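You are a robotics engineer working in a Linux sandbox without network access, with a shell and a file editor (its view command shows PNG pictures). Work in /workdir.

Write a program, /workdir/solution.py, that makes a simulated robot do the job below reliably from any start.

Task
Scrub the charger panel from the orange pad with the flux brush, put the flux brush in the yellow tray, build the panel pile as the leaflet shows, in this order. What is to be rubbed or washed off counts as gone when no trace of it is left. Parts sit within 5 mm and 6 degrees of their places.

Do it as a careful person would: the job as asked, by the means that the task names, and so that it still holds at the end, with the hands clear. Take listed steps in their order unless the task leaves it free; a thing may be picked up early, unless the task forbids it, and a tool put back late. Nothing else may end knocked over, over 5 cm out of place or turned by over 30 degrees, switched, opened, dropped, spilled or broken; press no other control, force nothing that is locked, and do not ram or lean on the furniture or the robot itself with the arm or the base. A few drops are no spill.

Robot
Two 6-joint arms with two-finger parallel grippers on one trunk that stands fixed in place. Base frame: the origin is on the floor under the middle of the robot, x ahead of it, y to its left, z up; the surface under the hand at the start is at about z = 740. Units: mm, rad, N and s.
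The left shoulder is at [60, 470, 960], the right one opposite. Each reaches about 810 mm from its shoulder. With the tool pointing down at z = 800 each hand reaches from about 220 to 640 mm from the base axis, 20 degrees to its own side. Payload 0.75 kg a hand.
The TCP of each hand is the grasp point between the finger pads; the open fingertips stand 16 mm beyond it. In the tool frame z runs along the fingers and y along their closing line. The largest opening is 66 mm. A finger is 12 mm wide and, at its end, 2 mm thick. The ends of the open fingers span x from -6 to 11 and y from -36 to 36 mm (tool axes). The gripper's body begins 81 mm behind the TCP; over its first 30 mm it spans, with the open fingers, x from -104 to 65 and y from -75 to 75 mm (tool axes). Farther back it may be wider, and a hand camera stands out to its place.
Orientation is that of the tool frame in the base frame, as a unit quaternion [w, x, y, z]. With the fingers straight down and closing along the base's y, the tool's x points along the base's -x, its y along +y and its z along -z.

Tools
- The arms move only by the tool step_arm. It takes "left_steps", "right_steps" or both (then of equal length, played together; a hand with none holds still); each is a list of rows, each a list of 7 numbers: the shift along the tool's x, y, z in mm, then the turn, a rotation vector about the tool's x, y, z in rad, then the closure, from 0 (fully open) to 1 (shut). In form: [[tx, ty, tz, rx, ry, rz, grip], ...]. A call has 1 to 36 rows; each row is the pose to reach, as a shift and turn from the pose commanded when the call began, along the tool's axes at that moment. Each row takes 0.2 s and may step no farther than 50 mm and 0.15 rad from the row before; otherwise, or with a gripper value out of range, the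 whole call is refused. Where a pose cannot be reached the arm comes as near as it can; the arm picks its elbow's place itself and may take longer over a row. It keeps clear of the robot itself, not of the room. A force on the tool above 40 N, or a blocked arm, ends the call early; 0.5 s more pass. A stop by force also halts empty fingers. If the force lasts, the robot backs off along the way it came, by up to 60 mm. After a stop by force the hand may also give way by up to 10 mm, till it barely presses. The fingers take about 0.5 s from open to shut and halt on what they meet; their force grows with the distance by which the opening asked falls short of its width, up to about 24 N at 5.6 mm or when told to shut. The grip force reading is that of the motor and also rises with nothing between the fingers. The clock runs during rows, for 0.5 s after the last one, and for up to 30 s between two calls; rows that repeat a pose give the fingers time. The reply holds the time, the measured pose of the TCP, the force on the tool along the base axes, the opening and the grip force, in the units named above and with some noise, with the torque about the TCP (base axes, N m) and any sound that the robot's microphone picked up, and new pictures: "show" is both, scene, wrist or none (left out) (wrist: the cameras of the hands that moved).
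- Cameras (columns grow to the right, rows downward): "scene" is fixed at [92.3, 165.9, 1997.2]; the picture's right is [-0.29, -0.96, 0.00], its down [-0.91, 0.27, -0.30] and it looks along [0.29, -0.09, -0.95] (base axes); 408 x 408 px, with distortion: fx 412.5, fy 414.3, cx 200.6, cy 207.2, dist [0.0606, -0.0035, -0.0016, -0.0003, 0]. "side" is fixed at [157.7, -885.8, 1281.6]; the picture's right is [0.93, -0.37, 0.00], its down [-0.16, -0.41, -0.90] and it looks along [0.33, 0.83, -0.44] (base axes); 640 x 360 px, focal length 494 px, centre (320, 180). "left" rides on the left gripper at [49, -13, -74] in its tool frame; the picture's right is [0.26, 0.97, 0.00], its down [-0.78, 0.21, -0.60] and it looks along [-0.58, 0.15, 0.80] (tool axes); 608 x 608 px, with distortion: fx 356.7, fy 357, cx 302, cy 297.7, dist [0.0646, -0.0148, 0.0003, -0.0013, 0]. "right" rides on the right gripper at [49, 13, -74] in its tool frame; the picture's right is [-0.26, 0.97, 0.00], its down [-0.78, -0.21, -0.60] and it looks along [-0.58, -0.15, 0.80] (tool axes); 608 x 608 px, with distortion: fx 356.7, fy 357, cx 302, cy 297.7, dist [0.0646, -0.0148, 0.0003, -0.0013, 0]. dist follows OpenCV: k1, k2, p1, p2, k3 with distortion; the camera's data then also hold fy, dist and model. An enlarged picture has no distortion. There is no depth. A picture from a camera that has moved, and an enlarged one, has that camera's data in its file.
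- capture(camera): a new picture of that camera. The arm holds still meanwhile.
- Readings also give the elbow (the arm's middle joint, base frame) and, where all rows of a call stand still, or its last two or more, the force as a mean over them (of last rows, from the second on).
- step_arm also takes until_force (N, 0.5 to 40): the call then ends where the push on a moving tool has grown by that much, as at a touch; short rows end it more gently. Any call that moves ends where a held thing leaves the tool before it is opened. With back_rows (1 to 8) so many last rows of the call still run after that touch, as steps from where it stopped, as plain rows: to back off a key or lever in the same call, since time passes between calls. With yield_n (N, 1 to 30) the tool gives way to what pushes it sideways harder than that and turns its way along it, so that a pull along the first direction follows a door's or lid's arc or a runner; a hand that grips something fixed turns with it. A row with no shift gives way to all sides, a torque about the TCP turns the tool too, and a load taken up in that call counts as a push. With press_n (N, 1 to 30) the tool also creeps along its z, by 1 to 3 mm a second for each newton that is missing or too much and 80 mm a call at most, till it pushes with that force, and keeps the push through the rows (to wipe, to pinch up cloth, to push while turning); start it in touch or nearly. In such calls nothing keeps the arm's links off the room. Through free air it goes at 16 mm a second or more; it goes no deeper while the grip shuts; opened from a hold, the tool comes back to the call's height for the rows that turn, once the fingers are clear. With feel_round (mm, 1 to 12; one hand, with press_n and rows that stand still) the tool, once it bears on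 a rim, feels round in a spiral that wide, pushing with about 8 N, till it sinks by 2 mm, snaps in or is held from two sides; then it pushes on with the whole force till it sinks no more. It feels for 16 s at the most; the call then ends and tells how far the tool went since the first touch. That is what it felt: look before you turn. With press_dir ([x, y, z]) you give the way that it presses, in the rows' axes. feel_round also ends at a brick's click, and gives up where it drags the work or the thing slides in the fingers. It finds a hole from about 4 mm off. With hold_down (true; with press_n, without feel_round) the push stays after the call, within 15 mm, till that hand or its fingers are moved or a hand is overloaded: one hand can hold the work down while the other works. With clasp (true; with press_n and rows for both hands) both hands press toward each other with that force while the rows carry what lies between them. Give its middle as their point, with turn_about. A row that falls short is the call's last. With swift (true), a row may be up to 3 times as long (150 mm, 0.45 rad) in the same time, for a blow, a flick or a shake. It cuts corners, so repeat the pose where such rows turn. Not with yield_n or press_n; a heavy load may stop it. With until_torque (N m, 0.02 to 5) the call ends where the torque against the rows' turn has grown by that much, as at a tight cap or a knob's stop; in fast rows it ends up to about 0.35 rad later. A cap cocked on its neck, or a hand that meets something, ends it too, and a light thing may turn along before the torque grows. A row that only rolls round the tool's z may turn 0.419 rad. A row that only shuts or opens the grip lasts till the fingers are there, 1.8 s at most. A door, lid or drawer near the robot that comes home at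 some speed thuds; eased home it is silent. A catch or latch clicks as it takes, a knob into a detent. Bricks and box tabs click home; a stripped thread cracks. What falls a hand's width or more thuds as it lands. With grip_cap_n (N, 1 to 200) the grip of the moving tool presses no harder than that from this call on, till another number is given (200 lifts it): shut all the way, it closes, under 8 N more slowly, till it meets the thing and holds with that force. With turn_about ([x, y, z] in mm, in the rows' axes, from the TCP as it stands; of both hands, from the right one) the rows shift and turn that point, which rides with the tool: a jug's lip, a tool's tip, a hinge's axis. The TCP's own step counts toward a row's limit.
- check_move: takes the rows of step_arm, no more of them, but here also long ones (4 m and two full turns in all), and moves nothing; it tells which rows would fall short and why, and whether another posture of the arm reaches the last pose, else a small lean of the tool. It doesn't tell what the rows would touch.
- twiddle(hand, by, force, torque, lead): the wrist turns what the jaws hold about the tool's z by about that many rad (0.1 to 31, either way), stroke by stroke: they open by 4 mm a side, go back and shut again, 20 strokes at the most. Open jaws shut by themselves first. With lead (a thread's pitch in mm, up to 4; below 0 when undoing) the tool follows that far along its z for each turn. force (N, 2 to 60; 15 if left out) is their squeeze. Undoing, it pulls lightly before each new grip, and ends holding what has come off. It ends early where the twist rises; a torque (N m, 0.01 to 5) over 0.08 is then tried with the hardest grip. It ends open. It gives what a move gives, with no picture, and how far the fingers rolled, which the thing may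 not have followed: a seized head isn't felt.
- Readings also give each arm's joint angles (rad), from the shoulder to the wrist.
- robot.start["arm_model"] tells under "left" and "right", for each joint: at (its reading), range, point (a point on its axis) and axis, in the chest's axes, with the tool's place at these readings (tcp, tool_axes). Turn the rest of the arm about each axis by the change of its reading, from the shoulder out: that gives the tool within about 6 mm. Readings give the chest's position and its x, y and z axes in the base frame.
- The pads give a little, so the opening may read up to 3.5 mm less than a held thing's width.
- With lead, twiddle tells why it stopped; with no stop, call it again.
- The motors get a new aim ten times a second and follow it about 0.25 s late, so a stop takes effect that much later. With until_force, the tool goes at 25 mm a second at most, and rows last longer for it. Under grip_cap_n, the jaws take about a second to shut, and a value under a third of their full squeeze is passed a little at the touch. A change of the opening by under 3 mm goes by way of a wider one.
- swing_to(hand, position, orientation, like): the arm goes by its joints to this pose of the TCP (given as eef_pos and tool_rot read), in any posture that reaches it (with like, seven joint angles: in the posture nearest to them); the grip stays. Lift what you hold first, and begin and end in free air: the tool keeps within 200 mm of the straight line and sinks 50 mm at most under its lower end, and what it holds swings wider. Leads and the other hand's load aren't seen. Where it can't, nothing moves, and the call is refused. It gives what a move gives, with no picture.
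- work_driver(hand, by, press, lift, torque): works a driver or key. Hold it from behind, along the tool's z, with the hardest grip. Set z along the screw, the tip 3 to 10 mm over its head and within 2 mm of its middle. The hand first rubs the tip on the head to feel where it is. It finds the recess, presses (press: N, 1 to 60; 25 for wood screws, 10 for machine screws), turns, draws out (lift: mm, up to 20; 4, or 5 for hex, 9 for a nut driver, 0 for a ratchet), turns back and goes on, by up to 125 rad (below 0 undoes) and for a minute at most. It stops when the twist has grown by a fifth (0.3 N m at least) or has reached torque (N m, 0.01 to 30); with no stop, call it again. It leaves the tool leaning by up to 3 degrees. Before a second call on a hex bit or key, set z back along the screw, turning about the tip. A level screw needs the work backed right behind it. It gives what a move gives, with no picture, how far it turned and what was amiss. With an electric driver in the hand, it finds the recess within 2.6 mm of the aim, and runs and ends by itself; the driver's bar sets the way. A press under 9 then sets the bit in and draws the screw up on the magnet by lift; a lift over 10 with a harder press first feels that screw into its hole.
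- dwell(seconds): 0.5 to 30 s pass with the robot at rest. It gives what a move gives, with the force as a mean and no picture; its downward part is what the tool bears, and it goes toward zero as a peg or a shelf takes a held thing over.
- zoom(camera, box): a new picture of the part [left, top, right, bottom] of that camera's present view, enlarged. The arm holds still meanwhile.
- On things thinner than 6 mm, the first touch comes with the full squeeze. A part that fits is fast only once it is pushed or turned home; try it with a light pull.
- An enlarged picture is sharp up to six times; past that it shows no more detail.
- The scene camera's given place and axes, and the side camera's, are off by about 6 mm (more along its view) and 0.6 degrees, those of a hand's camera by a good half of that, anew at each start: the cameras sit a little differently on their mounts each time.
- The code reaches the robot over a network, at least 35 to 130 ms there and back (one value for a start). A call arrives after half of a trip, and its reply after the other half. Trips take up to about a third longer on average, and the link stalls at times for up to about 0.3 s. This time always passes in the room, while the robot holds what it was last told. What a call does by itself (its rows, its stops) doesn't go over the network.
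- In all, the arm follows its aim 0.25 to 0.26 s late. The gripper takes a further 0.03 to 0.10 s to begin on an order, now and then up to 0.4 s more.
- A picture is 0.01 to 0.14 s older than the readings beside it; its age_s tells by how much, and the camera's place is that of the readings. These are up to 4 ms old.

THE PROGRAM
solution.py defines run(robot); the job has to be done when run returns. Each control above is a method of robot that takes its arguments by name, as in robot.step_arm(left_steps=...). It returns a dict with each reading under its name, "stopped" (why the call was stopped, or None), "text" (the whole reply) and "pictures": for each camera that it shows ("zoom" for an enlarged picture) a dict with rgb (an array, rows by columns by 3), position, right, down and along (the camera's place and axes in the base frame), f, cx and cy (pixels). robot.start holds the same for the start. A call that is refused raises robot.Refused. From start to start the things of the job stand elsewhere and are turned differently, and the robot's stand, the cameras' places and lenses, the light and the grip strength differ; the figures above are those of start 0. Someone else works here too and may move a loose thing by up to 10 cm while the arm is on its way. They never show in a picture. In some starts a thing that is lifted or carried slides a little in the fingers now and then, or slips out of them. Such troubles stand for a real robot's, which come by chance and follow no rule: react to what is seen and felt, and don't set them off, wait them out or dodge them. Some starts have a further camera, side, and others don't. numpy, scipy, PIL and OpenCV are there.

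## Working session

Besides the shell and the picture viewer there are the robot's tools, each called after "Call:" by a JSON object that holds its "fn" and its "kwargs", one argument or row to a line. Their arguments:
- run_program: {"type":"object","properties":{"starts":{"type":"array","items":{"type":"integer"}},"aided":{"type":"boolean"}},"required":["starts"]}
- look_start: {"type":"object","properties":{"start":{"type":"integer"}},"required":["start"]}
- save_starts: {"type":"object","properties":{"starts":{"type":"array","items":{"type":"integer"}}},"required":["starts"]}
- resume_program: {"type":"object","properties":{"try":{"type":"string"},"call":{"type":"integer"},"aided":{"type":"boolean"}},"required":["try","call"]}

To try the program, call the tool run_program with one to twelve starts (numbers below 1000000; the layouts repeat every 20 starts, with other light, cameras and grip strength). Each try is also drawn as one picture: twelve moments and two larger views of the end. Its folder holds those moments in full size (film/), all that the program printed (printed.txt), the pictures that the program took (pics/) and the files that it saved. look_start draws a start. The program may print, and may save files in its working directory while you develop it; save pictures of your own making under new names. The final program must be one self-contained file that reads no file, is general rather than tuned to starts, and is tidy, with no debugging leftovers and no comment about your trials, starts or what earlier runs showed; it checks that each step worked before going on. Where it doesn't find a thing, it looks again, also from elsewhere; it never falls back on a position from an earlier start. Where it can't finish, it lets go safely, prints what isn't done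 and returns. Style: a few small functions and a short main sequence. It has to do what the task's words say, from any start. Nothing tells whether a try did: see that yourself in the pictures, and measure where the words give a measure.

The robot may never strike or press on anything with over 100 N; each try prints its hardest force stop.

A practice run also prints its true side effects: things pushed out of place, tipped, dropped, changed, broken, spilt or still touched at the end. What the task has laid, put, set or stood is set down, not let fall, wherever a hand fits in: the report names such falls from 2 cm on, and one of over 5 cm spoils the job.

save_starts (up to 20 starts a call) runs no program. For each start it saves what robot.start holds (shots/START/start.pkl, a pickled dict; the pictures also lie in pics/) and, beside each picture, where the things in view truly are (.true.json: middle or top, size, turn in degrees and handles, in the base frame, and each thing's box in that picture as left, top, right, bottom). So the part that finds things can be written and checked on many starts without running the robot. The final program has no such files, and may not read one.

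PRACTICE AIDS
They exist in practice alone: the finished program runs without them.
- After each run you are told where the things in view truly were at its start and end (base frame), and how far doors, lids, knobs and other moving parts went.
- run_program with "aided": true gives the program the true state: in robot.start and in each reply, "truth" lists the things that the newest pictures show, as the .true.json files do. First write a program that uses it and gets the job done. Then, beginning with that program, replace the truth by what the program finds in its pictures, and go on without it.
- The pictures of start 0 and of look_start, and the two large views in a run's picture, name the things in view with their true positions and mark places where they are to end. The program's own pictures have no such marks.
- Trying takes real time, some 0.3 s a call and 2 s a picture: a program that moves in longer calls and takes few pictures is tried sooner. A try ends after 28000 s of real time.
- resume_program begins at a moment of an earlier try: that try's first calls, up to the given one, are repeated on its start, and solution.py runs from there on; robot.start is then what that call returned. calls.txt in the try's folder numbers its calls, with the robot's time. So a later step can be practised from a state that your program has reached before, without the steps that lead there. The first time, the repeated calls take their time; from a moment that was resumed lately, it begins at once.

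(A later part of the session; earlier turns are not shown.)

```bash
cd /workdir; cat src/c_vision.py src/d_arm.py
```

```text
# ---------------------------------------------------------------- seeing

@dataclass
class View:
    """A picture without distortion, its camera matrix and the camera's pose."""
    rgb: np.ndarray
    K: np.ndarray
    C: np.ndarray
    hidden: np.ndarray = None

    @classmethod
    def of(cls, picture, C, blockers=()):
        """Blockers are balls (x, y, z, radius) that stand in the way."""
        K = np.array([[picture['f'], 0, picture['cx']], [0, picture.get('fy', picture['f']), picture['cy']], [0, 0, 1]], float)
        rgb = np.asarray(picture['rgb'], np.uint8)
        maps = cv2.initUndistortRectifyMap(K, np.array(picture.get('dist', [0] * 5), float), None, K, rgb.shape[1::-1], cv2.CV_32FC2)
        view = cls(cv2.remap(rgb, maps[0], None, cv2.INTER_CUBIC), K, C)
        view.hidden = cv2.remap(np.zeros(rgb.shape[:2], np.uint8), maps[0], None, cv2.INTER_NEAREST, borderValue=1)
        for ball in blockers:
            depth = (ball[:3] - C[:3, 3]) @ C[:3, 2]
            if depth > ball[3] + 5:
                cv2.circle(view.hidden, view.pixels(ball[:3]).astype(int).tolist(), int(ball[3] * K[0, 0] / depth), 1, -1)
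        return view

    def pixels(self, points):
        local = (np.asarray(points) - self.C[:3, 3]) @ self.C[:3, :3]
        return local[..., :2] / np.maximum(local[..., 2:], 1) * self.K[[0, 1], [0, 1]] + self.K[:2, 2]

    def turned(self, C, K, size):
        """What a camera in the same place sees that is turned to C and has the matrix K."""
        H = K @ C[:3, :3].T @ self.C[:3, :3] @ inv(self.K)
        blur = max(0.01, 0.4 * self.K[0, 0] / K[0, 0])
        rgb = cv2.warpPerspective(cv2.GaussianBlur(self.rgb, (0, 0), blur), H, size, borderValue=TEAL)
        return View(rgb, K, C, cv2.warpPerspective(self.hidden, H, size, flags=cv2.INTER_NEAREST, borderValue=1))

    def facing(self, point, reach, step, along=None):
        """A square view round a point, `reach` mm to each side, `step` mm to the pixel."""
        C = axes(self.C[:3, 3], point - self.C[:3, 3] if along is None else along, self.C[:3, 1] if along is None else (0, -1, 0))
        local, size = apply(inv(C), point), int(2 * reach / step)
        f = local[2] / step
        K = np.array([[f, 0, size / 2 - local[0] / step], [0, f, size / 2 - local[1] / step], [0, 0, 1]])
        return self.turned(C, K, (size, size))


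def draw(view, things, fine=3):
    """The things as this camera would see them on the bench, and which of them each pixel shows (from 1)."""
    height, width = view.rgb.shape[:2]
    image, jobs = np.full((height * fine, width * fine, 4), (*TEAL, 0), np.uint8), []
    for number, thing in enumerate(things, 1):
        for corners, *colours in thing.model.parts:
            points = apply(thing.T, corners)
            offsets = points - view.C[:3, 3]
            if (offsets @ view.C[:3, 2]).min() > 5:
                jobs.append((round(points[:, 2].mean(), 1), -np.linalg.norm(offsets.mean(0)), number, points, colours))
    for _, _, number, points, (top, side, bottom) in sorted(jobs, key=lambda job: job[:2]):
        corners = np.round(((view.pixels(points) + 0.5) * fine - 0.5) * 16).astype(np.int32)
        low, high = np.split(corners, 2)
        cv2.fillConvexPoly(image, cv2.convexHull(corners), (*side, number), shift=4)
        if cv2.contourArea(high, True) < 0:
            cv2.fillConvexPoly(image, high, (*top, number), shift=4)
        if cv2.contourArea(low, True) > 0:
            cv2.fillConvexPoly(image, low, (*bottom, number), shift=4)
    rgb = cv2.resize(image[..., :3], (width, height), interpolation=cv2.INTER_AREA)
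    return cv2.GaussianBlur(rgb, (0, 0), 0.7), image[fine // 2::fine, fine // 2::fine, 3]


def moved(things, D):
    return [replace(thing, T=D @ thing.T) for thing in things]


def likeness(view, things, margin=3):
    """How well a drawing of the things fits the picture at each shift; the middle of the map is no shift."""
    drawn, owner = draw(view, things, 2)
    mask = cv2.dilate((owner > 0).astype(np.uint8), np.ones((2 * margin + 1,) * 2))
    x, y, w, h = cv2.boundingRect(mask)
    if min(w, h) < 4:
        return np.zeros(owner.shape, np.float32)
    real = np.where(view.hidden[..., None] > 0, np.uint8(TEAL), view.rgb)
    rows, columns = owner.shape
    real = cv2.copyMakeBorder(real, *[max(rows, columns) // 2 + 1] * 4, cv2.BORDER_CONSTANT, value=TEAL)
    real = real[y + 1:y + h + rows, x + 1:x + w + columns].astype(np.float32)
    weight = mask[y:y + h, x:x + w].astype(np.float32)
    patch = drawn[y:y + h, x:x + w].astype(np.float32)
    patch = (patch - patch[weight > 0].mean(0)) * weight[..., None]
    sums = [cv2.matchTemplate(np.ascontiguousarray(layer), weight, cv2.TM_CCORR) for layer in (*cv2.split(real), (real ** 2).sum(2))]
    variance = sums[3] - sum(s ** 2 for s in sums[:3]) / weight.sum()
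    energy = (patch ** 2).sum()
    return cv2.matchTemplate(real, patch, cv2.TM_CCORR) / np.sqrt(energy * np.maximum(variance, 0.2 * energy))


def search(view, things, centre, reach, turns, step, along=None):
    """Rough matches, best first, as (score, motion): the things turn about the line of sight and shift across it."""
    size = max(np.linalg.norm(apply(t.T, t.shell()) - centre, axis=1).max() for t in things)
    small = view.facing(centre, reach + size, step, along)
    hub, found = pose(centre) @ pose(turn=twist(small.C)[3:]), []
    for turn in turns:
        spin = hub @ pose(turn=(0, 0, turn)) @ inv(hub)
        scores = likeness(small, moved(things, spin))
        for row, column in np.argwhere((scores > 0.25) & (scores == cv2.dilate(scores, np.ones((9, 9))))):
            shift = (np.array([column, row]) - len(scores) // 2) * step
            if np.abs(shift).max() <= reach:
                found.append((float(scores[row, column]), pose(hub[:3, :2] @ shift) @ spin))
    return sorted(found, key=lambda item: -item[0])


def detail(rgb):
    """A picture's sharp changes of colour and brightness, without its soft shadows."""
    logs = np.log(np.float32(rgb) + 50)
    logs -= 0.7 * logs.mean(2, keepdims=True)
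    return cv2.GaussianBlur(logs, (0, 0), 1.0) - cv2.GaussianBlur(logs, (0, 0), 3.8)


def match_patch(real, patch, reach):
    """Where a patch lies in a piece of picture, and a matrix that drops the direction in which it can't tell."""
    scores = cv2.matchTemplate(real, patch, cv2.TM_CCOEFF_NORMED)
    away = (np.mgrid[-reach:reach + 1, -reach:reach + 1] ** 2).sum(0) / reach ** 2
    row, column = np.unravel_index(np.argmax((scores - 0.03 * away)[1:-1, 1:-1]), (2 * reach - 1,) * 2)
    s = scores[row:row + 3, column:column + 3]
    if s[1, 1] < 0.45:
        return None
    mixed = (s[2, 2] + s[0, 0] - s[0, 2] - s[2, 0]) / 4
    bend = -np.array([[s[1, 2] + s[1, 0] - 2 * s[1, 1], mixed], [mixed, s[2, 1] + s[0, 1] - 2 * s[1, 1]]])
    finer = np.clip(np.linalg.pinv(bend, 0.1) @ [s[1, 2] - s[1, 0], s[2, 1] - s[0, 1]] / 2, -1, 1)
    slopes = np.reshape(np.gradient(patch.astype(float), axis=(1, 0)), (2, -1))
    strength, directions = np.linalg.eigh(slopes @ slopes.T)
    return finer + [column + 1 - reach, row + 1 - reach], (directions * np.sqrt(np.clip(strength / strength[1] * 1.15 - 0.15, 0, 1))).T


def match(view, things, others, reach, half=9):
    """The marks found in the picture, as (thing's index, mark, pixel, weight), and how many were in sight."""
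    drawn, owner = draw(view, things + others)
    pad, found, visible = half + reach, [], 0
    real, drawn = cv2.copyMakeBorder(detail(view.rgb), *[pad] * 4, cv2.BORDER_CONSTANT), detail(drawn)
    for index, thing in enumerate(things):
        for mark, pixel in zip(thing.model.marks, view.pixels(apply(thing.T, thing.model.marks))):
            x, y = np.round(pixel).astype(int)
            if not (half <= x < drawn.shape[1] - half and half <= y < drawn.shape[0] - half):
                continue
            window = np.s_[y - half:y + half + 1, x - half:x + half + 1]
            if view.hidden[window].any() or drawn[window].std() < 0.003 or index + 1 not in owner[y - 2:y + 3, x - 2:x + 3]:
                continue
            visible += 1
            hit = match_patch(real[y:y + 2 * pad + 1, x:x + 2 * pad + 1], drawn[window], reach)
            if hit:
                found.append((index, mark, pixel + hit[0], hit[1]))
    return [np.array(column) for column in zip(*found)], visible


def misses(view, poses, matches):
    index, marks, pixels, weights = matches
    T = np.array(poses)[index]
    points = np.einsum('nij,nj->ni', T[:, :3, :3], marks) + T[:, :3, 3]
    return np.einsum('nij,nj->ni', weights, view.pixels(points) - pixels)


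@dataclass
class Fit:
    D: np.ndarray            # the motion that takes the things to where they are seen
    matches: list = None
    good: int = 0
    visible: int = 0

    def holds(self, least=10, share=0.6):
        return self.good >= max(least, share * self.visible)


def fit(view, things, frame, sigma, others=(), start=np.eye(4), reaches=(10, 4, 3)):
    """Move the things together till their drawing fits the picture; sigma is their freedom along the frame's axes."""
    def motion(x):
        return frame @ pose(x[:3], x[3:]) @ back

    def errors(x):
        D = motion(x)
        return misses(view, [D @ thing.T for thing in things], matches)

    back = inv(frame)
    x = twist(back @ start @ frame)
    for reach in reaches:
        matches, visible = match(view, moved(things, motion(x)), list(others), reach)
        if not matches:
            return Fit(motion(x), visible=visible)
        for slack in (reach, 2, 1):
            trust = 2 / np.sqrt(1 + (errors(x) ** 2).sum(1, keepdims=True) / slack ** 2)
            x = least_squares(lambda x: np.r_[(errors(x) * trust).ravel(), x / sigma], x, x_scale='jac', max_nfev=6).x
    good = np.linalg.norm(errors(x), axis=1) < 2.8
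    return Fit(motion(x), [column[good] for column in matches], int(good.sum()), visible)


# ---------------------------------------------------------------- the arms

SIDE = {'left': 1.0, 'right': -1.0}
UPPER_ARM, CRANK, FOREARM, HAND = 305.85, 0.19595, 300.0, 199.7
LOW = np.array([-2.0, -1.5, 0.50, -2.9, 0.22, -2.9])
HIGH = np.array([2.2, 1.19, 2.8, 2.9, 2.08, 2.9])
SLACK = np.array([0.1, 0.025, 0.15, 0.1, 0.1, 0.1])
PARKED = np.array([1.85, -0.8, 2.25, 0.0, 1.6, 0.6])
FRICTION = np.array([2.0, 13.0, 6.0, 3.5, 4.0, 3.0]) / 1000
LEVER = np.array([550.0, 550.0, 400.0, 200.0, 200.0, 100.0])
WIDE = 66.0


def turns(axis, angles):
    """A stack of rotations about the y (1) or z (2) axis."""
    R = np.tile(np.eye(3), (len(angles), 1, 1))
    i, j = (axis + 1) % 3, (axis + 2) % 3
    R[:, i, i] = R[:, j, j] = np.cos(angles)
    R[:, j, i], R[:, i, j] = np.sin(angles), -np.sin(angles)
    return R


def links(hand, q):
    """Shoulder, elbows, wrists and tool poses for a stack of joint vectors."""
    q = np.atleast_2d(q) * [-SIDE[hand], 1, 1, -SIDE[hand], 1, -SIDE[hand]]
    shoulder, waist = np.array([60, 470 * SIDE[hand], 960]), turns(2, q[:, 0])
    elbow = shoulder + UPPER_ARM * (waist @ turns(1, q[:, 1] + CRANK))[:, :, 2]
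    forearm = waist @ turns(1, q[:, 1] + q[:, 2])
    wrist, T = elbow + FOREARM * forearm[:, :, 2], np.tile(np.eye(4), (len(q), 1, 1))
    T[:, :3, :3] = forearm @ turns(2, q[:, 3]) @ turns(1, q[:, 4]) @ turns(2, q[:, 5])
    T[:, :3, 3] = wrist + HAND * T[:, :3, 2]
    return shoulder, elbow, wrist, T


def forward(hand, q):
    return links(hand, q)[3][0]


def inverse(hand, T, slack=0.0):
    """The joints that put the tool at T, or None."""
    way = T[:3, 3] - HAND * T[:3, 2] - [60, 470 * SIDE[hand], 960]
    length, heading, sign = np.linalg.norm(way), np.arctan2(way[1], way[0]), -SIDE[hand]
    bend = np.arccos(np.clip((length ** 2 - UPPER_ARM ** 2 - FOREARM ** 2) / (2 * UPPER_ARM * FOREARM), -1, 1))
    lift = np.arccos(way[2] / length) - np.arctan2(FOREARM * np.sin(bend), UPPER_ARM + FOREARM * np.cos(bend))
    M = (rot((0, 0, heading)) @ rot((0, lift + bend, 0))).T @ T[:3, :3]
    q = np.array([sign * heading, lift - CRANK, bend + CRANK, sign * np.arctan2(M[1, 2], M[0, 2]),
                  np.arccos(np.clip(M[2, 2], -1, 1)), sign * np.arctan2(M[2, 1], -M[2, 0])])
    return q if np.all(q > LOW - slack) and np.all(q < HIGH + slack) else None


def finger_balls(opening):
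    return np.array([(x + sx * wide, sy * (opening / 2 + out), z, radius) for sx in (-1, 1) for sy in (-1, 1)
                     for x, wide, out, z, radius in ((2.5, 3, 1, 13, 3), (2, 5, 2, 7, 3.5), (2, 7, 3.5, 0, 4), (2, 9, 5.5, -9, 5),
                                                     (1, 11, 8, -19, 6), (1, 14, 10, -30, 8), (0, 16, 12, -44, 10), (0, 14, 14, -62, 12))])


def body_balls(hand):
    rail = [(x, y, z, 8) for x in (-14, 14) for y in np.linspace(-69, 69, 9) for z in (-87, -101)]
    lens = [(55, -14.5 * SIDE[hand], -86, 12), (35, -12 * SIDE[hand], -92, 8), (26, 25, -104, 7), (26, -25, -104, 7)]
    return np.array(rail + lens + [(-98, 0, -122, 25), (-72, 0, -130, 24), (-45, 0, -130, 18), (-10, 0, -123, 32), (0, 0, -160, 36)])


def gaps(balls, blocks):
    """For each set of balls, the least gap to any of the blocks (inverse poses, half sizes)."""
    back, half = blocks
    local = np.abs(np.einsum('bij,npj->npbi', back[:, :3, :3], balls[..., :3], optimize=True) + back[:, :3, 3]) - half
    outside = np.linalg.norm(np.maximum(local, 0), axis=-1) + np.minimum(local.max(-1), 0)
    return (outside.min(-1) - balls[..., 3]).min(-1)


def between(A, B, mm=8.0, rad=0.04):
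    """Poses on the straight way from A to B, without A."""
    turn = twist(inv(A) @ B)[3:]
    count = int(max(distance(A, B) / mm, np.linalg.norm(turn) / rad)) + 1
    return [pose((B[:3, 3] - A[:3, 3]) * k) @ A @ pose(turn=turn * k) for k in np.arange(1, count + 1) / count]


def joint_line(a, b, mm=25.0):
    return np.linspace(a, b, 2 + int(np.abs(b - a) @ LEVER / mm))


class Arm:
    def __init__(self, cell, hand):
        self.cell, self.hand = cell, hand
        self.errors = np.zeros(12)           # offsets of the six joints and of the camera on its mount
        self.mount = inv(self.read_pose()) @ camera_pose(cell.robot.start['pictures'][hand])
        self.sent = self.read_joints()
        self.bias, self.band = np.zeros(6), FRICTION.copy()
        self.heading = np.zeros(6)
        self.opening, self.held, self.in_hand = WIDE, None, None

    def reading(self, name):
        return self.cell.reply[f'{self.hand}_{name}']

    def read_pose(self):
        return pose(self.reading('eef_pos'), Rotation.from_quat(np.roll(self.reading('tool_rot'), -1)).as_rotvec())

    def read_joints(self):
        return np.delete(np.array(self.reading('joint angles'), float), 2)

    @property
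    def q(self):
        return self.read_joints() + self.errors[:6]

    @property
    def tool(self):
        return forward(self.hand, self.q)

    def camera(self, joints, errors):
        return forward(self.hand, joints + errors[:6]) @ self.mount @ pose(errors[6:9], errors[9:])

    def balls(self, q, opening=None, load=None, skip=0):
        """The arm as balls (x, y, z, radius) for a stack of joint vectors, without the first `skip` rings of the fingers."""
        fingers = finger_balls(self.opening if opening is None else opening).reshape(4, -1, 4)[:, skip:].reshape(-1, 4)
        local = np.vstack([fingers, body_balls(self.hand)] + ([] if load is None else [level(load, 1.0)]))
        shoulder, elbow, wrist, T = links(self.hand, q)
        points = [np.einsum('nij,pj->npi', T[:, :3, :3], local[:, :3]) + T[:, None, :3, 3]]
        points += [(a + (b - a) * k)[:, None] for a, b in ((wrist, elbow), (elbow, shoulder)) for k in np.arange(6) / 6]
        radii = np.r_[local[:, 3], [36] * 6, [45] * 6]
        return np.dstack([np.hstack(points), np.tile(radii, (len(T), 1))])

    def clearance(self, q, blocks, **how):
        """The least gap to the blocks or between the hand and its own arm, for a stack of joint vectors."""
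        balls = self.balls(q, **how)
        hand, own = balls[:, :-14, None], balls[:, None, -10:]
        inner = (np.linalg.norm(hand[..., :3] - own[..., :3], axis=-1) - hand[..., 3] - own[..., 3]).min((1, 2))
        return np.minimum(gaps(balls, blocks), inner + 15)

    def load(self):
        return None if self.held is None else apply(self.in_hand, self.held.shell())

    def sag(self, q):
        reach = UPPER_ARM * np.sin(q[1] + CRANK) + FOREARM * np.sin(q[1] + q[2])
        return np.array([0, 3.2e-5 * reach, 0.0075, 0, 0, 0])

    def send(self, commands, openings):
        """Play joint commands as rows."""
        poses = links(self.hand, commands)[3]
        while len(poses):
            back, rows = inv(forward(self.hand, self.sent)), []
            while len(rows) < min(36, len(poses)) and (not rows or np.linalg.norm(rows[-1][3:6]) < 2.2):
                rows.append([*map(float, twist(back @ poses[len(rows)])), float(1 - openings[len(rows)] / WIDE)])
            stopped = self.cell.call('step_arm', **{f'{self.hand}_steps': rows})['stopped']
            count = len(rows)
            self.sent, self.opening = commands[count - 1], openings[count - 1]
            if stopped:
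                self.take_over()
                raise Trouble(f'the {self.hand} arm stopped: {stopped}')
            poses, commands, openings = poses[count:], commands[count:], openings[count:]

    def take_over(self):
        """Command the place where the arm stands, so that later rows start from a known pose."""
        self.sent, self.heading = self.read_joints() - self.sag(self.q), np.zeros(6)
        T = forward(self.hand, self.sent)
        self.cell.call('swing_to', hand=self.hand, position=T[:3, 3].tolist(), like=np.insert(self.sent, 2, 0).tolist(),
                       orientation=np.roll(Rotation.from_matrix(T[:3, :3]).as_quat(), 1).tolist())

    def follow(self, path, openings=None, pace=1.0, dead=0.25):
        """Go through joint vectors; each joint's command leads by its sag and its friction."""
        openings = np.broadcast_to(self.opening if openings is None else openings, len(path))
        commands, grips, turned = [self.sent], [self.opening], self.q
        for q, opening in zip(path, openings):
            going = np.abs(q - turned) * LEVER > dead
            self.heading = np.where(going, np.sign(q - turned), self.heading)
            turned = np.where(going, q, turned)
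            commands.append(q - self.errors[:6] - self.sag(q) + self.bias + self.heading * self.band)
            grips.append(opening)
        commands, poses = np.array(commands), links(self.hand, commands)[3]
        rows = [max(distance(a, b) / 42, np.linalg.norm(twist(inv(a) @ b)[3:]) / 0.115, np.abs(p - q).max() / 0.2, abs(wider) / 40) / pace + 1e-6
                for a, b, p, q, wider in zip(poses, poses[1:], commands, commands[1:], np.diff(grips))]
        clock = np.r_[0, np.cumsum(rows)]
        ticks = np.linspace(0, clock[-1], int(clock[-1]) + 2)[1:]
        ticks = np.r_[ticks, ticks[-1]]
        self.send(np.array([np.interp(ticks, clock, column) for column in commands.T]).T, np.interp(ticks, clock, grips))

    def learn(self):
        """Note how far the command leads each joint that has just come to rest in free air."""
        seen = self.sent - self.read_joints() + self.sag(self.q)
        news = np.clip(seen - self.bias - self.heading * self.band, -0.012, 0.012) * np.abs(self.heading)
        self.bias = np.clip(self.bias + 0.55 * news, -0.02, 0.02)
        self.band = np.clip(self.band + 0.15 * news * self.heading, FRICTION / 2, FRICTION * 2)

    def settle(self, q, within=1.0, tries=5):
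        for _ in range(tries):
            self.learn()
            off = twist(inv(self.tool) @ forward(self.hand, q))
            if np.linalg.norm(off[:3]) < within and np.linalg.norm(off[3:]) < within * 0.006:
                break
            still = np.abs(q - self.q) * LEVER < 0.4 * within
            self.heading[still] = 0
            self.follow([np.where(still, self.q, q)], dead=0.01)

    def glide(self, *poses, openings=None, pace=0.5, within=None):
        """Move the tool on straight lines; with `within`, correct it till it is that many mm from the last pose."""
        legs = [between(A, B) for A, B in zip((self.tool,) + poses, poses)]
        path = [inverse(self.hand, T, SLACK) for leg in legs for T in leg]
        if any(q is None for q in path) or np.abs(np.diff([self.q] + path, axis=0)).max() > 1:
            raise Trouble(f'the {self.hand} arm cannot reach')
        if openings is not None:
            openings = np.interp(np.arange(len(path)) + 1, np.cumsum([0] + [len(leg) for leg in legs]), [self.opening, *openings])
        self.follow(path, openings, pace)
        if within:
            self.settle(path[-1], within)

    def grip(self, opening):
        self.send(np.array([self.sent] * 2), [opening] * 2)
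        return self.reading('grip_width')

    def route(self, goal, margin=22):
        """Joint vectors on a free way to the goal, by way of as few random postures as it takes."""
        blocks, load, start = self.cell.blocks(self, [self.held]), self.load(), self.q
        ends = np.minimum(self.clearance([start, goal], blocks, load=load) - 2, margin)

        def free(a, b):
            path = joint_line(a, b)
            need = np.minimum(margin, np.minimum(*[gap + np.abs(path - end) @ LEVER / 25 for gap, end in zip(ends, (start, goal))]))
            return all(np.all(self.clearance(path[k::4], blocks, load=load) > need[k::4]) for k in range(min(4, len(path))))

        trees, rng = ([[start]], [[goal]]), np.random.default_rng(0)
        ways = [[start, goal]] if free(start, goal) else []
        for attempt in range(600):
            if ways and (len(ways[0]) == 2 or attempt > 25):
                break
            via = start + (goal - start) * rng.choice([0, 1, rng.random()]) + [0, -0.2, 0, 0, 0, 0]
            via = np.clip(via + rng.normal(size=6) * [0.4, 0.4, 0.4, 0.6, 0.5, 0.8] * min(1.5, 0.3 + attempt / 60), LOW, HIGH)
            if self.clearance(via, blocks, load=load)[0] < margin:
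                continue
            nearest = [[tree[0]] + sorted(tree[1:], key=lambda way: np.abs(way[-1] - via) @ LEVER)[:2] for tree in trees]
            grown = [next((way + [via] for way in near if free(way[-1], via)), None) for near in nearest]
            if all(grown):
                ways.append(grown[0] + grown[1][-2::-1])
            for tree, way in zip(trees, grown):
                tree += [way] if way else []
        if not ways:
            raise Trouble(f'no free way for the {self.hand} arm')
        way = min(ways, key=lambda way: (np.abs(np.diff(way, axis=0)) @ LEVER).sum())
        return np.vstack([joint_line(a, b, 15)[1:] for a, b in zip(way, way[1:])])

    def travel(self, goal, within=None, opening=None):
        """Go to a pose or a joint vector round whatever is in the way."""
        goal = goal if goal.ndim == 1 else inverse(self.hand, goal, SLACK)
        if goal is None:
            raise Trouble(f'the {self.hand} arm cannot reach')
        self.follow(self.route(goal), opening)
        if within:
            self.settle(goal, within)

    def park(self):
        if np.abs(self.q - PARKED).max() > 0.15:
            self.travel(PARKED)


def camera_pose(picture):
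    return axes(picture['position'], picture['along'], picture['down'])
```

```bash
cd /workdir; cat src/e_cell.py src/f_panels.py
```

```text
# ---------------------------------------------------------------- the workplace

ON_BENCH = spread((30, 30, 0.01), (0.01, 0.01, 15))
ALL_ROUND = np.arange(0, 360, 10) * DEG
LAYOUT = [('carrier', [('carrier', np.eye(4))], 1), ('tray', [('tray', np.eye(4))], 1),
          ('pad', [('pad', np.eye(4)), ('panel', raised(PARTS_DOWN, PAD))], 1),
          ('panel', [('panel', np.eye(4))], 5), ('brush', [('brush', ON_ITS_SIDE)], 1)]


def place(group, T):
    return [Thing(kind, T @ local) for kind, local in group]


def upright(thing):
    """A frame at the thing whose z axis points up."""
    return pose(thing.T[:3, 3])


class Cell:
    """The robot and what is known of the things round it."""

    def __init__(self, robot):
        self.robot, self.reply = robot, robot.start
        self.scene = robot.start['pictures']['scene']
        self.scene_error = np.zeros(6)
        self.things, self.fixed = [], [((-260, -620, 760), (170, 620, 835)), ((0, -2000, 0), (2000, 2000, BENCH)),
                                       ((-230, -40, 0), (-130, 40, 2000))]
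        self.arms = [Arm(self, 'left'), Arm(self, 'right')]

    def call(self, name, **arguments):
        try:
            reply = getattr(self.robot, name)(**arguments)
        except self.robot.Refused as refusal:
            raise Trouble(f'{name} was refused: {refusal}')
        if 'left_eef_pos' in reply:
            self.reply = reply
        for arm in self.arms:
            if arm.held:
                arm.held.T = arm.tool @ arm.in_hand
        return reply

    def all(self, *kinds):
        return [thing for thing in self.things if thing.kind in kinds]

    def one(self, kind):
        return self.all(kind)[0]

    def but(self, things):
        return [thing for thing in self.things if thing not in things]

    def blocks(self, arm=None, without=()):
        """Everything that this arm must keep clear of, as inverse poses and half sizes of boxes."""
        boxes = [(np.eye(4), *box) for box in self.fixed]
        boxes += [(thing.T, *box) for thing in self.but(without) for box in thing.model.blocks]
        for other in self.arms:
            if arm and other is not arm:
                balls = other.balls(other.q)[0]
                boxes += [(np.eye(4), (part[:, :3] - part[:, 3:]).min(0), (part[:, :3] + part[:, 3:]).max(0))
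                          for part in (balls[:-12], balls[-12:-9], balls[-9:-6], balls[-6:])]
        return (np.array([inv(T @ pose(np.add(low, high) / 2)) for T, low, high in boxes]),
                np.array([np.subtract(high, low) / 2 for _, low, high in boxes]))

    def scene_camera(self, error):
        return camera_pose(self.scene) @ pose(error[:3], error[3:])

    def scene_view(self, points):
        """An enlarged picture of these points from the scene camera."""
        C = self.scene_camera(self.scene_error)
        pixels, size = View.of(self.scene, C).pixels(points), len(self.scene['rgb'])
        half = np.clip(np.ptp(pixels, axis=0).max() / 2 + 8, size / 12, size / 2)
        middle = np.clip((pixels.min(0) + pixels.max(0)) / 2, half, size - half)
        box = [int(round(v)) for v in (*(middle - half), *(middle + half))]
        blockers = np.vstack([arm.balls(arm.q)[0] + [0, 0, 0, 4] for arm in self.arms])
        return View.of(self.call('zoom', camera='scene', box=box)['pictures']['zoom'], C, blockers)

    def close_up(self, things, margin=15):
        points = np.vstack([apply(thing.T, thing.shell()) for thing in things])
        return self.scene_view(np.vstack([points + [dx, dy, 0] for dx in (-margin, margin) for dy in (-margin, margin)]))

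    def overview(self):
        return self.scene_view([(x, y, BENCH) for x in (200, 760) for y in (-560, 620)])

    def hand_view(self, arm):
        picture = self.call('capture', camera=arm.hand)['pictures'][arm.hand]
        fingers = finger_balls(arm.reading('grip_width'))
        fingers = np.c_[apply(arm.tool, fingers[:, :3]), fingers[:, 3] + 1.5]
        return View.of(picture, arm.camera(arm.read_joints(), arm.errors), fingers)


def candidates(view, group, centre, reach, yaws=ALL_ROUND):
    """Where on the bench the group may stand, best first, as (score, pose)."""
    T = flat(*centre, 0)
    return [(score, D @ T) for score, D in search(view, place(group, T), T[:3, 3], reach, -np.asarray(yaws), 4.0, -UP)]


def facing_right(view, things, choices):
    """Of the turns that look much alike, the one that fits best."""
    def agreement(things):
        drawn, owner = draw(view, things)
        mask = cv2.dilate((owner > 0).astype(np.uint8), np.ones((5, 5))) > view.hidden
        a, b = detail(drawn)[mask], detail(view.rgb)[mask]
        return (a * b).sum() / np.sqrt((a * a).sum() * (b * b).sum() + 1e-9)

    hub, tried = upright(things[0]), []
    for turn in choices:
        spun = moved(things, hub @ pose(turn=(0, 0, turn)) @ inv(hub))
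        found = fit(view, spun, hub, ON_BENCH, reaches=(6, 3))
        tried.append((agreement(moved(spun, found.D)), moved(spun, found.D)))
    return max(tried, key=lambda item: item[0])[1]


def label_side(view, T):
    """The carrier's pose, turned so that its label lies at -y."""
    grey = view.rgb.min(2)
    def brightness(T):
        strip = apply(T, [(x, y, FLOOR) for x in range(-28, 29) for y in (-97, -96, -95)])
        return cv2.remap(grey, np.float32(view.pixels(strip))[None], None, cv2.INTER_LINEAR).mean()

    return max((T, T @ pose(turn=(0, 0, np.pi))), key=brightness)


def confirm(cell, things):
    """Look closely at things that were found roughly; returns the picture if they are there, and corrects their poses."""
    view = cell.close_up(things)
    found = fit(view, things, upright(things[0]), ON_BENCH, reaches=(16, 8, 4))
    for thing in things:
        thing.T = found.D @ thing.T
    for thing in things:
        if thing.kind == 'panel':
            thing.T = facing_right(view, [thing], (0, np.pi))[0].T
        if thing.kind == 'carrier':
            thing.T = label_side(view, facing_right(view, [thing], (0, np.pi / 2))[0].T)
    found = fit(view, things, upright(things[0]), ON_BENCH, reaches=(4, 3))
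    return view if found.holds(6, 0.2 if things[0].kind == 'leaflet' else 0.5) else None


def discover(cell, overview, group, centre, reach, count=1, yaws=ALL_ROUND):
    """Find that many groups of things which are not known yet; returns each with its close picture."""
    found, tried = [], []
    for _, T in candidates(overview, group, centre, reach, yaws):
        taken = [thing.T for thing in cell.all(group[0][0])] + tried
        if T[0, 3] < 190 or any(np.linalg.norm((T @ group[0][1] - other)[:2, 3]) < 60 for other in taken):
            continue
        things = place(group, T)
        tried.append(things[0].T)
        view = confirm(cell, things)
        if view:
            cell.things += things
            found.append((things, view))
        if len(found) == count or len(tried) > count + 3:
            break
    return found


def survey(cell):
    """Find all the things, and from them the shelf and the wall cabinet."""
    sights = []
    for name, group, count in LAYOUT + [('rack', RACK, 1), ('leaflet', [('leaflet', LEANING)], 1)]:
        middle = np.mean([thing.T[:2, 3] for thing in cell.all('panel', 'carrier')] or [(480, 0)], axis=0)
        centre, reach, yaws = {'rack': (middle + [0, 370], 180, np.arange(-130, -49, 5) * DEG),
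                               'leaflet': (middle + [200, -60], 200, np.arange(-110, -69, 5) * DEG)}.get(name, ((480, 0), 560, ALL_ROUND))
        for attempt in range(3):
            overview = cell.overview() if attempt or not sights else overview
            found = discover(cell, overview, group, centre, reach, count, yaws)
            sights, count = sights + found, count - len(found)
            if not count:
                break
        else:
            raise Trouble(f'no {name} was found')
    left = cell.one('holder').T[1, 3] + 150
    cell.fixed += [((middle[0], left, 0), (2000, 2000, 2000)), ((middle[0] + 290, -2000, 1050), (2000, 2000, 2000))]
    return sights


def stow(arm):
    """Draw the arm straight back and up from wherever it starts, then turn it out of the picture."""
    folded = np.r_[arm.q[0], PARKED[1:3], arm.q[3], PARKED[4], arm.q[5]]
    high = np.r_[folded[0], -0.55, 1.75, folded[3], 1.9, folded[5]]
    way = [arm.q, high, np.r_[PARKED[0], high[1:3], 0, high[4], PARKED[5]], PARKED]
    arm.follow(np.vstack([joint_line(a, b, 15)[1:] for a, b in zip(way, way[1:])]))
    arm.take_over()


def viewpoints(cell, arm, count):
    """Postures, as unlike each other as can be, from which the hand's camera sees a panel."""
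    rng, blocks, options = np.random.default_rng(0), cell.blocks(arm), []
    panels = [panel for panel in cell.all('panel') if panel.T[2, 2] > 0]
    for _ in range(1500):
        panel = panels[rng.integers(len(panels))]
        C = axes((0, 0, 0), (*rng.uniform(-0.7, 0.7, 2), -1), (0, 1, 0)) @ pose(turn=(0, 0, rng.uniform(-np.pi, np.pi)))
        q = inverse(arm.hand, pose(panel.T[:3, 3] - C[:3, 2] * rng.uniform(200, 260)) @ C @ inv(arm.mount))
        if q is not None and np.abs(q[[3, 5]]).max() < 2 and q[2] > 0.8 and arm.clearance(q, blocks)[0] > 55:
            options.append(q)
    if len(options) < count:
        raise Trouble(f'the {arm.hand} hand has no view of a panel')
    chosen = [min(options, key=lambda q: np.abs(q[3:] - [0, 1.3, 0.5]).sum())]
    while len(chosen) < count:
        chosen.append(max(options, key=lambda q: min(np.linalg.norm((q - c) * [2, 2, 1, 1, 1.5, 0.5]) for c in chosen)))
    return chosen[:1] + sorted(chosen[1:], key=lambda q: q[5])


def adjust(cell, panels, sightings):
    """Fit the errors of both arms and of all cameras, and the panels' places, to every sighting."""
    def unpack(x):
        return x[:6], (x[6:18], x[18:30]), [panel.T @ flat(*v, 0) for panel, v in zip(panels, x[30:].reshape(-1, 3))]

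    def residuals(x):
        scene, errors, poses = unpack(x)
        out = [x / sigma]
        for arm, joints, view, matches in sightings:
            C = arm.camera(joints, errors[cell.arms.index(arm)]) if arm else cell.scene_camera(scene)
            out.append(misses(replace(view, C=C), poses, matches).ravel())
        return np.concatenate(out)

    per_arm = np.r_[np.array([0.7, 0.7, 0.7, 3, 3, 3]) * DEG, spread(2.5, 0.3)]
    sigma = np.r_[spread((5, 5, 10), 0.5), per_arm, per_arm, np.tile([100, 100, 1], len(panels))]
    start = np.r_[cell.scene_error, cell.arms[0].errors, cell.arms[1].errors, np.zeros(3 * len(panels))]
    solved = least_squares(residuals, start, x_scale='jac', loss='soft_l1', max_nfev=10)
    before = cell.scene_camera(cell.scene_error)
    cell.scene_error, errors, poses = unpack(solved.x)
    for arm, found in zip(cell.arms, errors):
        arm.errors = found
    for thing in cell.but(panels):
        seen = cell.scene_camera(cell.scene_error) @ inv(before) @ thing.T
        eye, height = cell.scene_camera(cell.scene_error)[:3, 3], thing.T[2, 3]
        point = eye + (seen[:3, 3] - eye) * (height - eye[2]) / (seen[2, 3] - eye[2])
        thing.T = pose(point - thing.T[:3, 3]) @ thing.T
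    for panel, T in zip(panels, poses):
        panel.T = T


def calibrate(cell, sights):
    """Let each hand look at the panels from several sides, to learn where it truly is."""
    panels = [panel for panel in cell.all('panel') if panel.T[2, 2] > 0]
    sightings = []
    for things, view in sights:
        if things[0] in panels:
            matches = fit(view, things, upright(things[0]), spread(20, 2), reaches=(4, 3)).matches
            sightings.append((None, None, view, [matches[0] + panels.index(things[0])] + matches[1:]))
    for arm in cell.arms:
        seen = 0
        for q in viewpoints(cell, arm, 5):
            arm.travel(q)
            view = cell.hand_view(arm)
            centre = view.C[:3, 3] + view.C[:3, 2] * 230
            near = [panel for panel in panels if np.linalg.norm(panel.T[:3, 3] - centre) < 230]
            fits = [fit(view, panels, view.C, spread(15, 5), start=D, reaches=(12, 6, 3)) for _, D in
                    search(view, near, centre, 25 if seen else 60, np.array([0] if seen else [-4, 0, 4]) * DEG, 2.5)[:1 if seen else 3]]
            best = max(fits, key=lambda found: found.good, default=None)
            if best and best.holds(20):
                sightings.append((arm, arm.read_joints(), view, best.matches))
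                adjust(cell, panels, sightings)
                seen += 1
        arm.park()
        if seen < 3:
            raise Trouble(f'the {arm.hand} hand could not be calibrated')


# ---------------------------------------------------------------- taking and setting down

NEAR = spread((15, 15, 3), (0.7, 0.7, 8))
IN_HAND = spread(8, 8)


def room(arm, poses, blocks, **how):
    """The least gap on the way through these tool poses; far below zero where the arm cannot follow them."""
    path = []
    for T in poses:
        path.append(inverse(arm.hand, T))
        if path[-1] is None or np.abs(path[-1] - path[-min(2, len(path))]).max() > 1.1:
            return -1000.0
    return min(arm.clearance(path, blocks, **how).min(), 5 + 20 * (HIGH - np.abs(path))[:, [3, 5]].min())


def backed(T, way):
    return T @ pose((0, 0, -way))


def neighbours(cell, things, reach=260):
    return [other for other in cell.but(things) if distance(other.T, things[0].T) < reach and other.kind != 'leaflet']


def look(cell, arm, thing, sigma=NEAR, reaches=(12, 5, 3)):
    """Correct a thing's pose from a picture of the hand's camera; tells whether it was seen."""
    view = cell.hand_view(arm)
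    found = fit(view, [thing], upright(thing), sigma, neighbours(cell, [thing]), reaches=reaches)
    DEBUG(view, thing, found, cell)
    if found.holds():
        thing.T = found.D @ thing.T
    return found.holds()


def expect(cell, arm, thing):
    if not look(cell, arm, thing):
        raise Trouble(f'the {thing.kind} is not where it was')


def grasp(arm, thing, least, most):
    width = arm.grip(0)
    print('width', width)
    if not least <= width <= most:
        raise Trouble(f'the fingers missed the {thing.kind}')
    arm.held, arm.in_hand = thing, inv(arm.tool) @ thing.T


def check_hold(cell, arm):
    """See how the thing lies in the fingers."""
    if not look(cell, arm, arm.held, IN_HAND, (20, 8, 4)):
        raise Trouble(f'the {arm.held.kind} has slipped')
    print('in hand moved', twist(inv(arm.in_hand) @ inv(arm.tool) @ arm.held.T) / spread(1, 1))
    arm.in_hand = inv(arm.tool) @ arm.held.T


@dataclass
class Hold:
    G: np.ndarray        # the tool's pose in the thing's frame
    opening: float
    cost: float


def panel_holds():
    """The ways to hold a panel by one of its transformers, the tool leaning about its closing line."""
    holds = []
    for x, (closing, middle, opening, cost), sign, lean in itertools.product(
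            (-60, -20, 20, 60), (((1, 0, 0), (5.3, -8), 34, 0), ((0, 1, 0), (4, -7), 25, 8)), (1, -1),
            np.array([0, 12, -12, 24, -24, 32, -32, 39, -39, 46, -46]) * DEG):
        z = rot(np.multiply(closing, lean)) @ -UP
        tips = np.array([x + middle[0], middle[1], 5.5 + 6 * abs(np.sin(lean))]) + z * [5, 5, 0]
        holds.append(Hold(axes(tips, z, np.multiply(closing, sign)) @ pose((-2.5, 0, -16)), opening, cost + 25 * lean ** 2 + abs(x) / 10))
    return holds


PANEL_HOLDS = panel_holds()


def clear_height(cell, T):
    """How far a thing at T has to be raised to be free of the carrier's posts, or of its neighbours."""
    return max(35.0, BENCH + 95 - T[2, 3]) if distance(cell.one('carrier').T, T) < 130 else 35.0


def hold_rooms(cell, arm, panel, T):
    """The room that each hold leaves the arm over a panel at T."""
    blocks, height = cell.blocks(arm, [panel]), clear_height(cell, T)
    return np.array([room(arm, [raised(T @ hold.G, h) for h in (0, height / 2, height)], blocks, opening=hold.opening, skip=3)
                     for hold in PANEL_HOLDS])


def best_hold(*rooms):
    """Cost and hold for a move between places with these rooms."""
    least = np.min(rooms, axis=0)
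    costs = np.where(least > 4, [hold.cost for hold in PANEL_HOLDS] + 2 * np.maximum(12 - least, 0), np.inf)
    return costs.min(), PANEL_HOLDS[costs.argmin()]


def take_panel(cell, arm, panel, hold):
    arm.travel(backed(panel.T @ hold.G, 90), opening=hold.opening)
    expect(cell, arm, panel)
    arm.glide(raised(panel.T @ hold.G, 18), within=2)
    expect(cell, arm, panel)
    arm.glide(raised(panel.T @ hold.G, 13), pace=0.2, within=1.2)
    arm.glide(panel.T @ hold.G, pace=0.15)
    NOTE('at hold', arm, panel.T @ hold.G)
    if arm.tool[2, 3] - (panel.T @ hold.G)[2, 3] > 3.5:
        raise Trouble('the fingers did not get down beside the transformer')
    grasp(arm, panel, 12, 26)
    arm.glide(raised(arm.tool, clear_height(cell, panel.T)), pace=0.25)
    check_hold(cell, arm)


def set_panel(cell, arm, hold, goal):
    height = clear_height(cell, goal)
    arm.travel(raised(goal, height) @ inv(arm.in_hand))
    check_hold(cell, arm)
    T = goal @ inv(arm.in_hand)
    arm.glide(raised(T, height), raised(T, 22), pace=0.3, within=1.5)
    arm.glide(raised(T, 5), pace=0.15, within=0.9)
    NOTE('over goal', arm, raised(T, 5))
    arm.glide(T, pace=0.1)
    NOTE('at goal', arm, T)
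    arm.held.T, arm.held = goal, None
    arm.grip(hold.opening - 3)
    arm.glide(raised(T, 14), pace=0.12)
    arm.glide(raised(T, height), pace=0.4)
```

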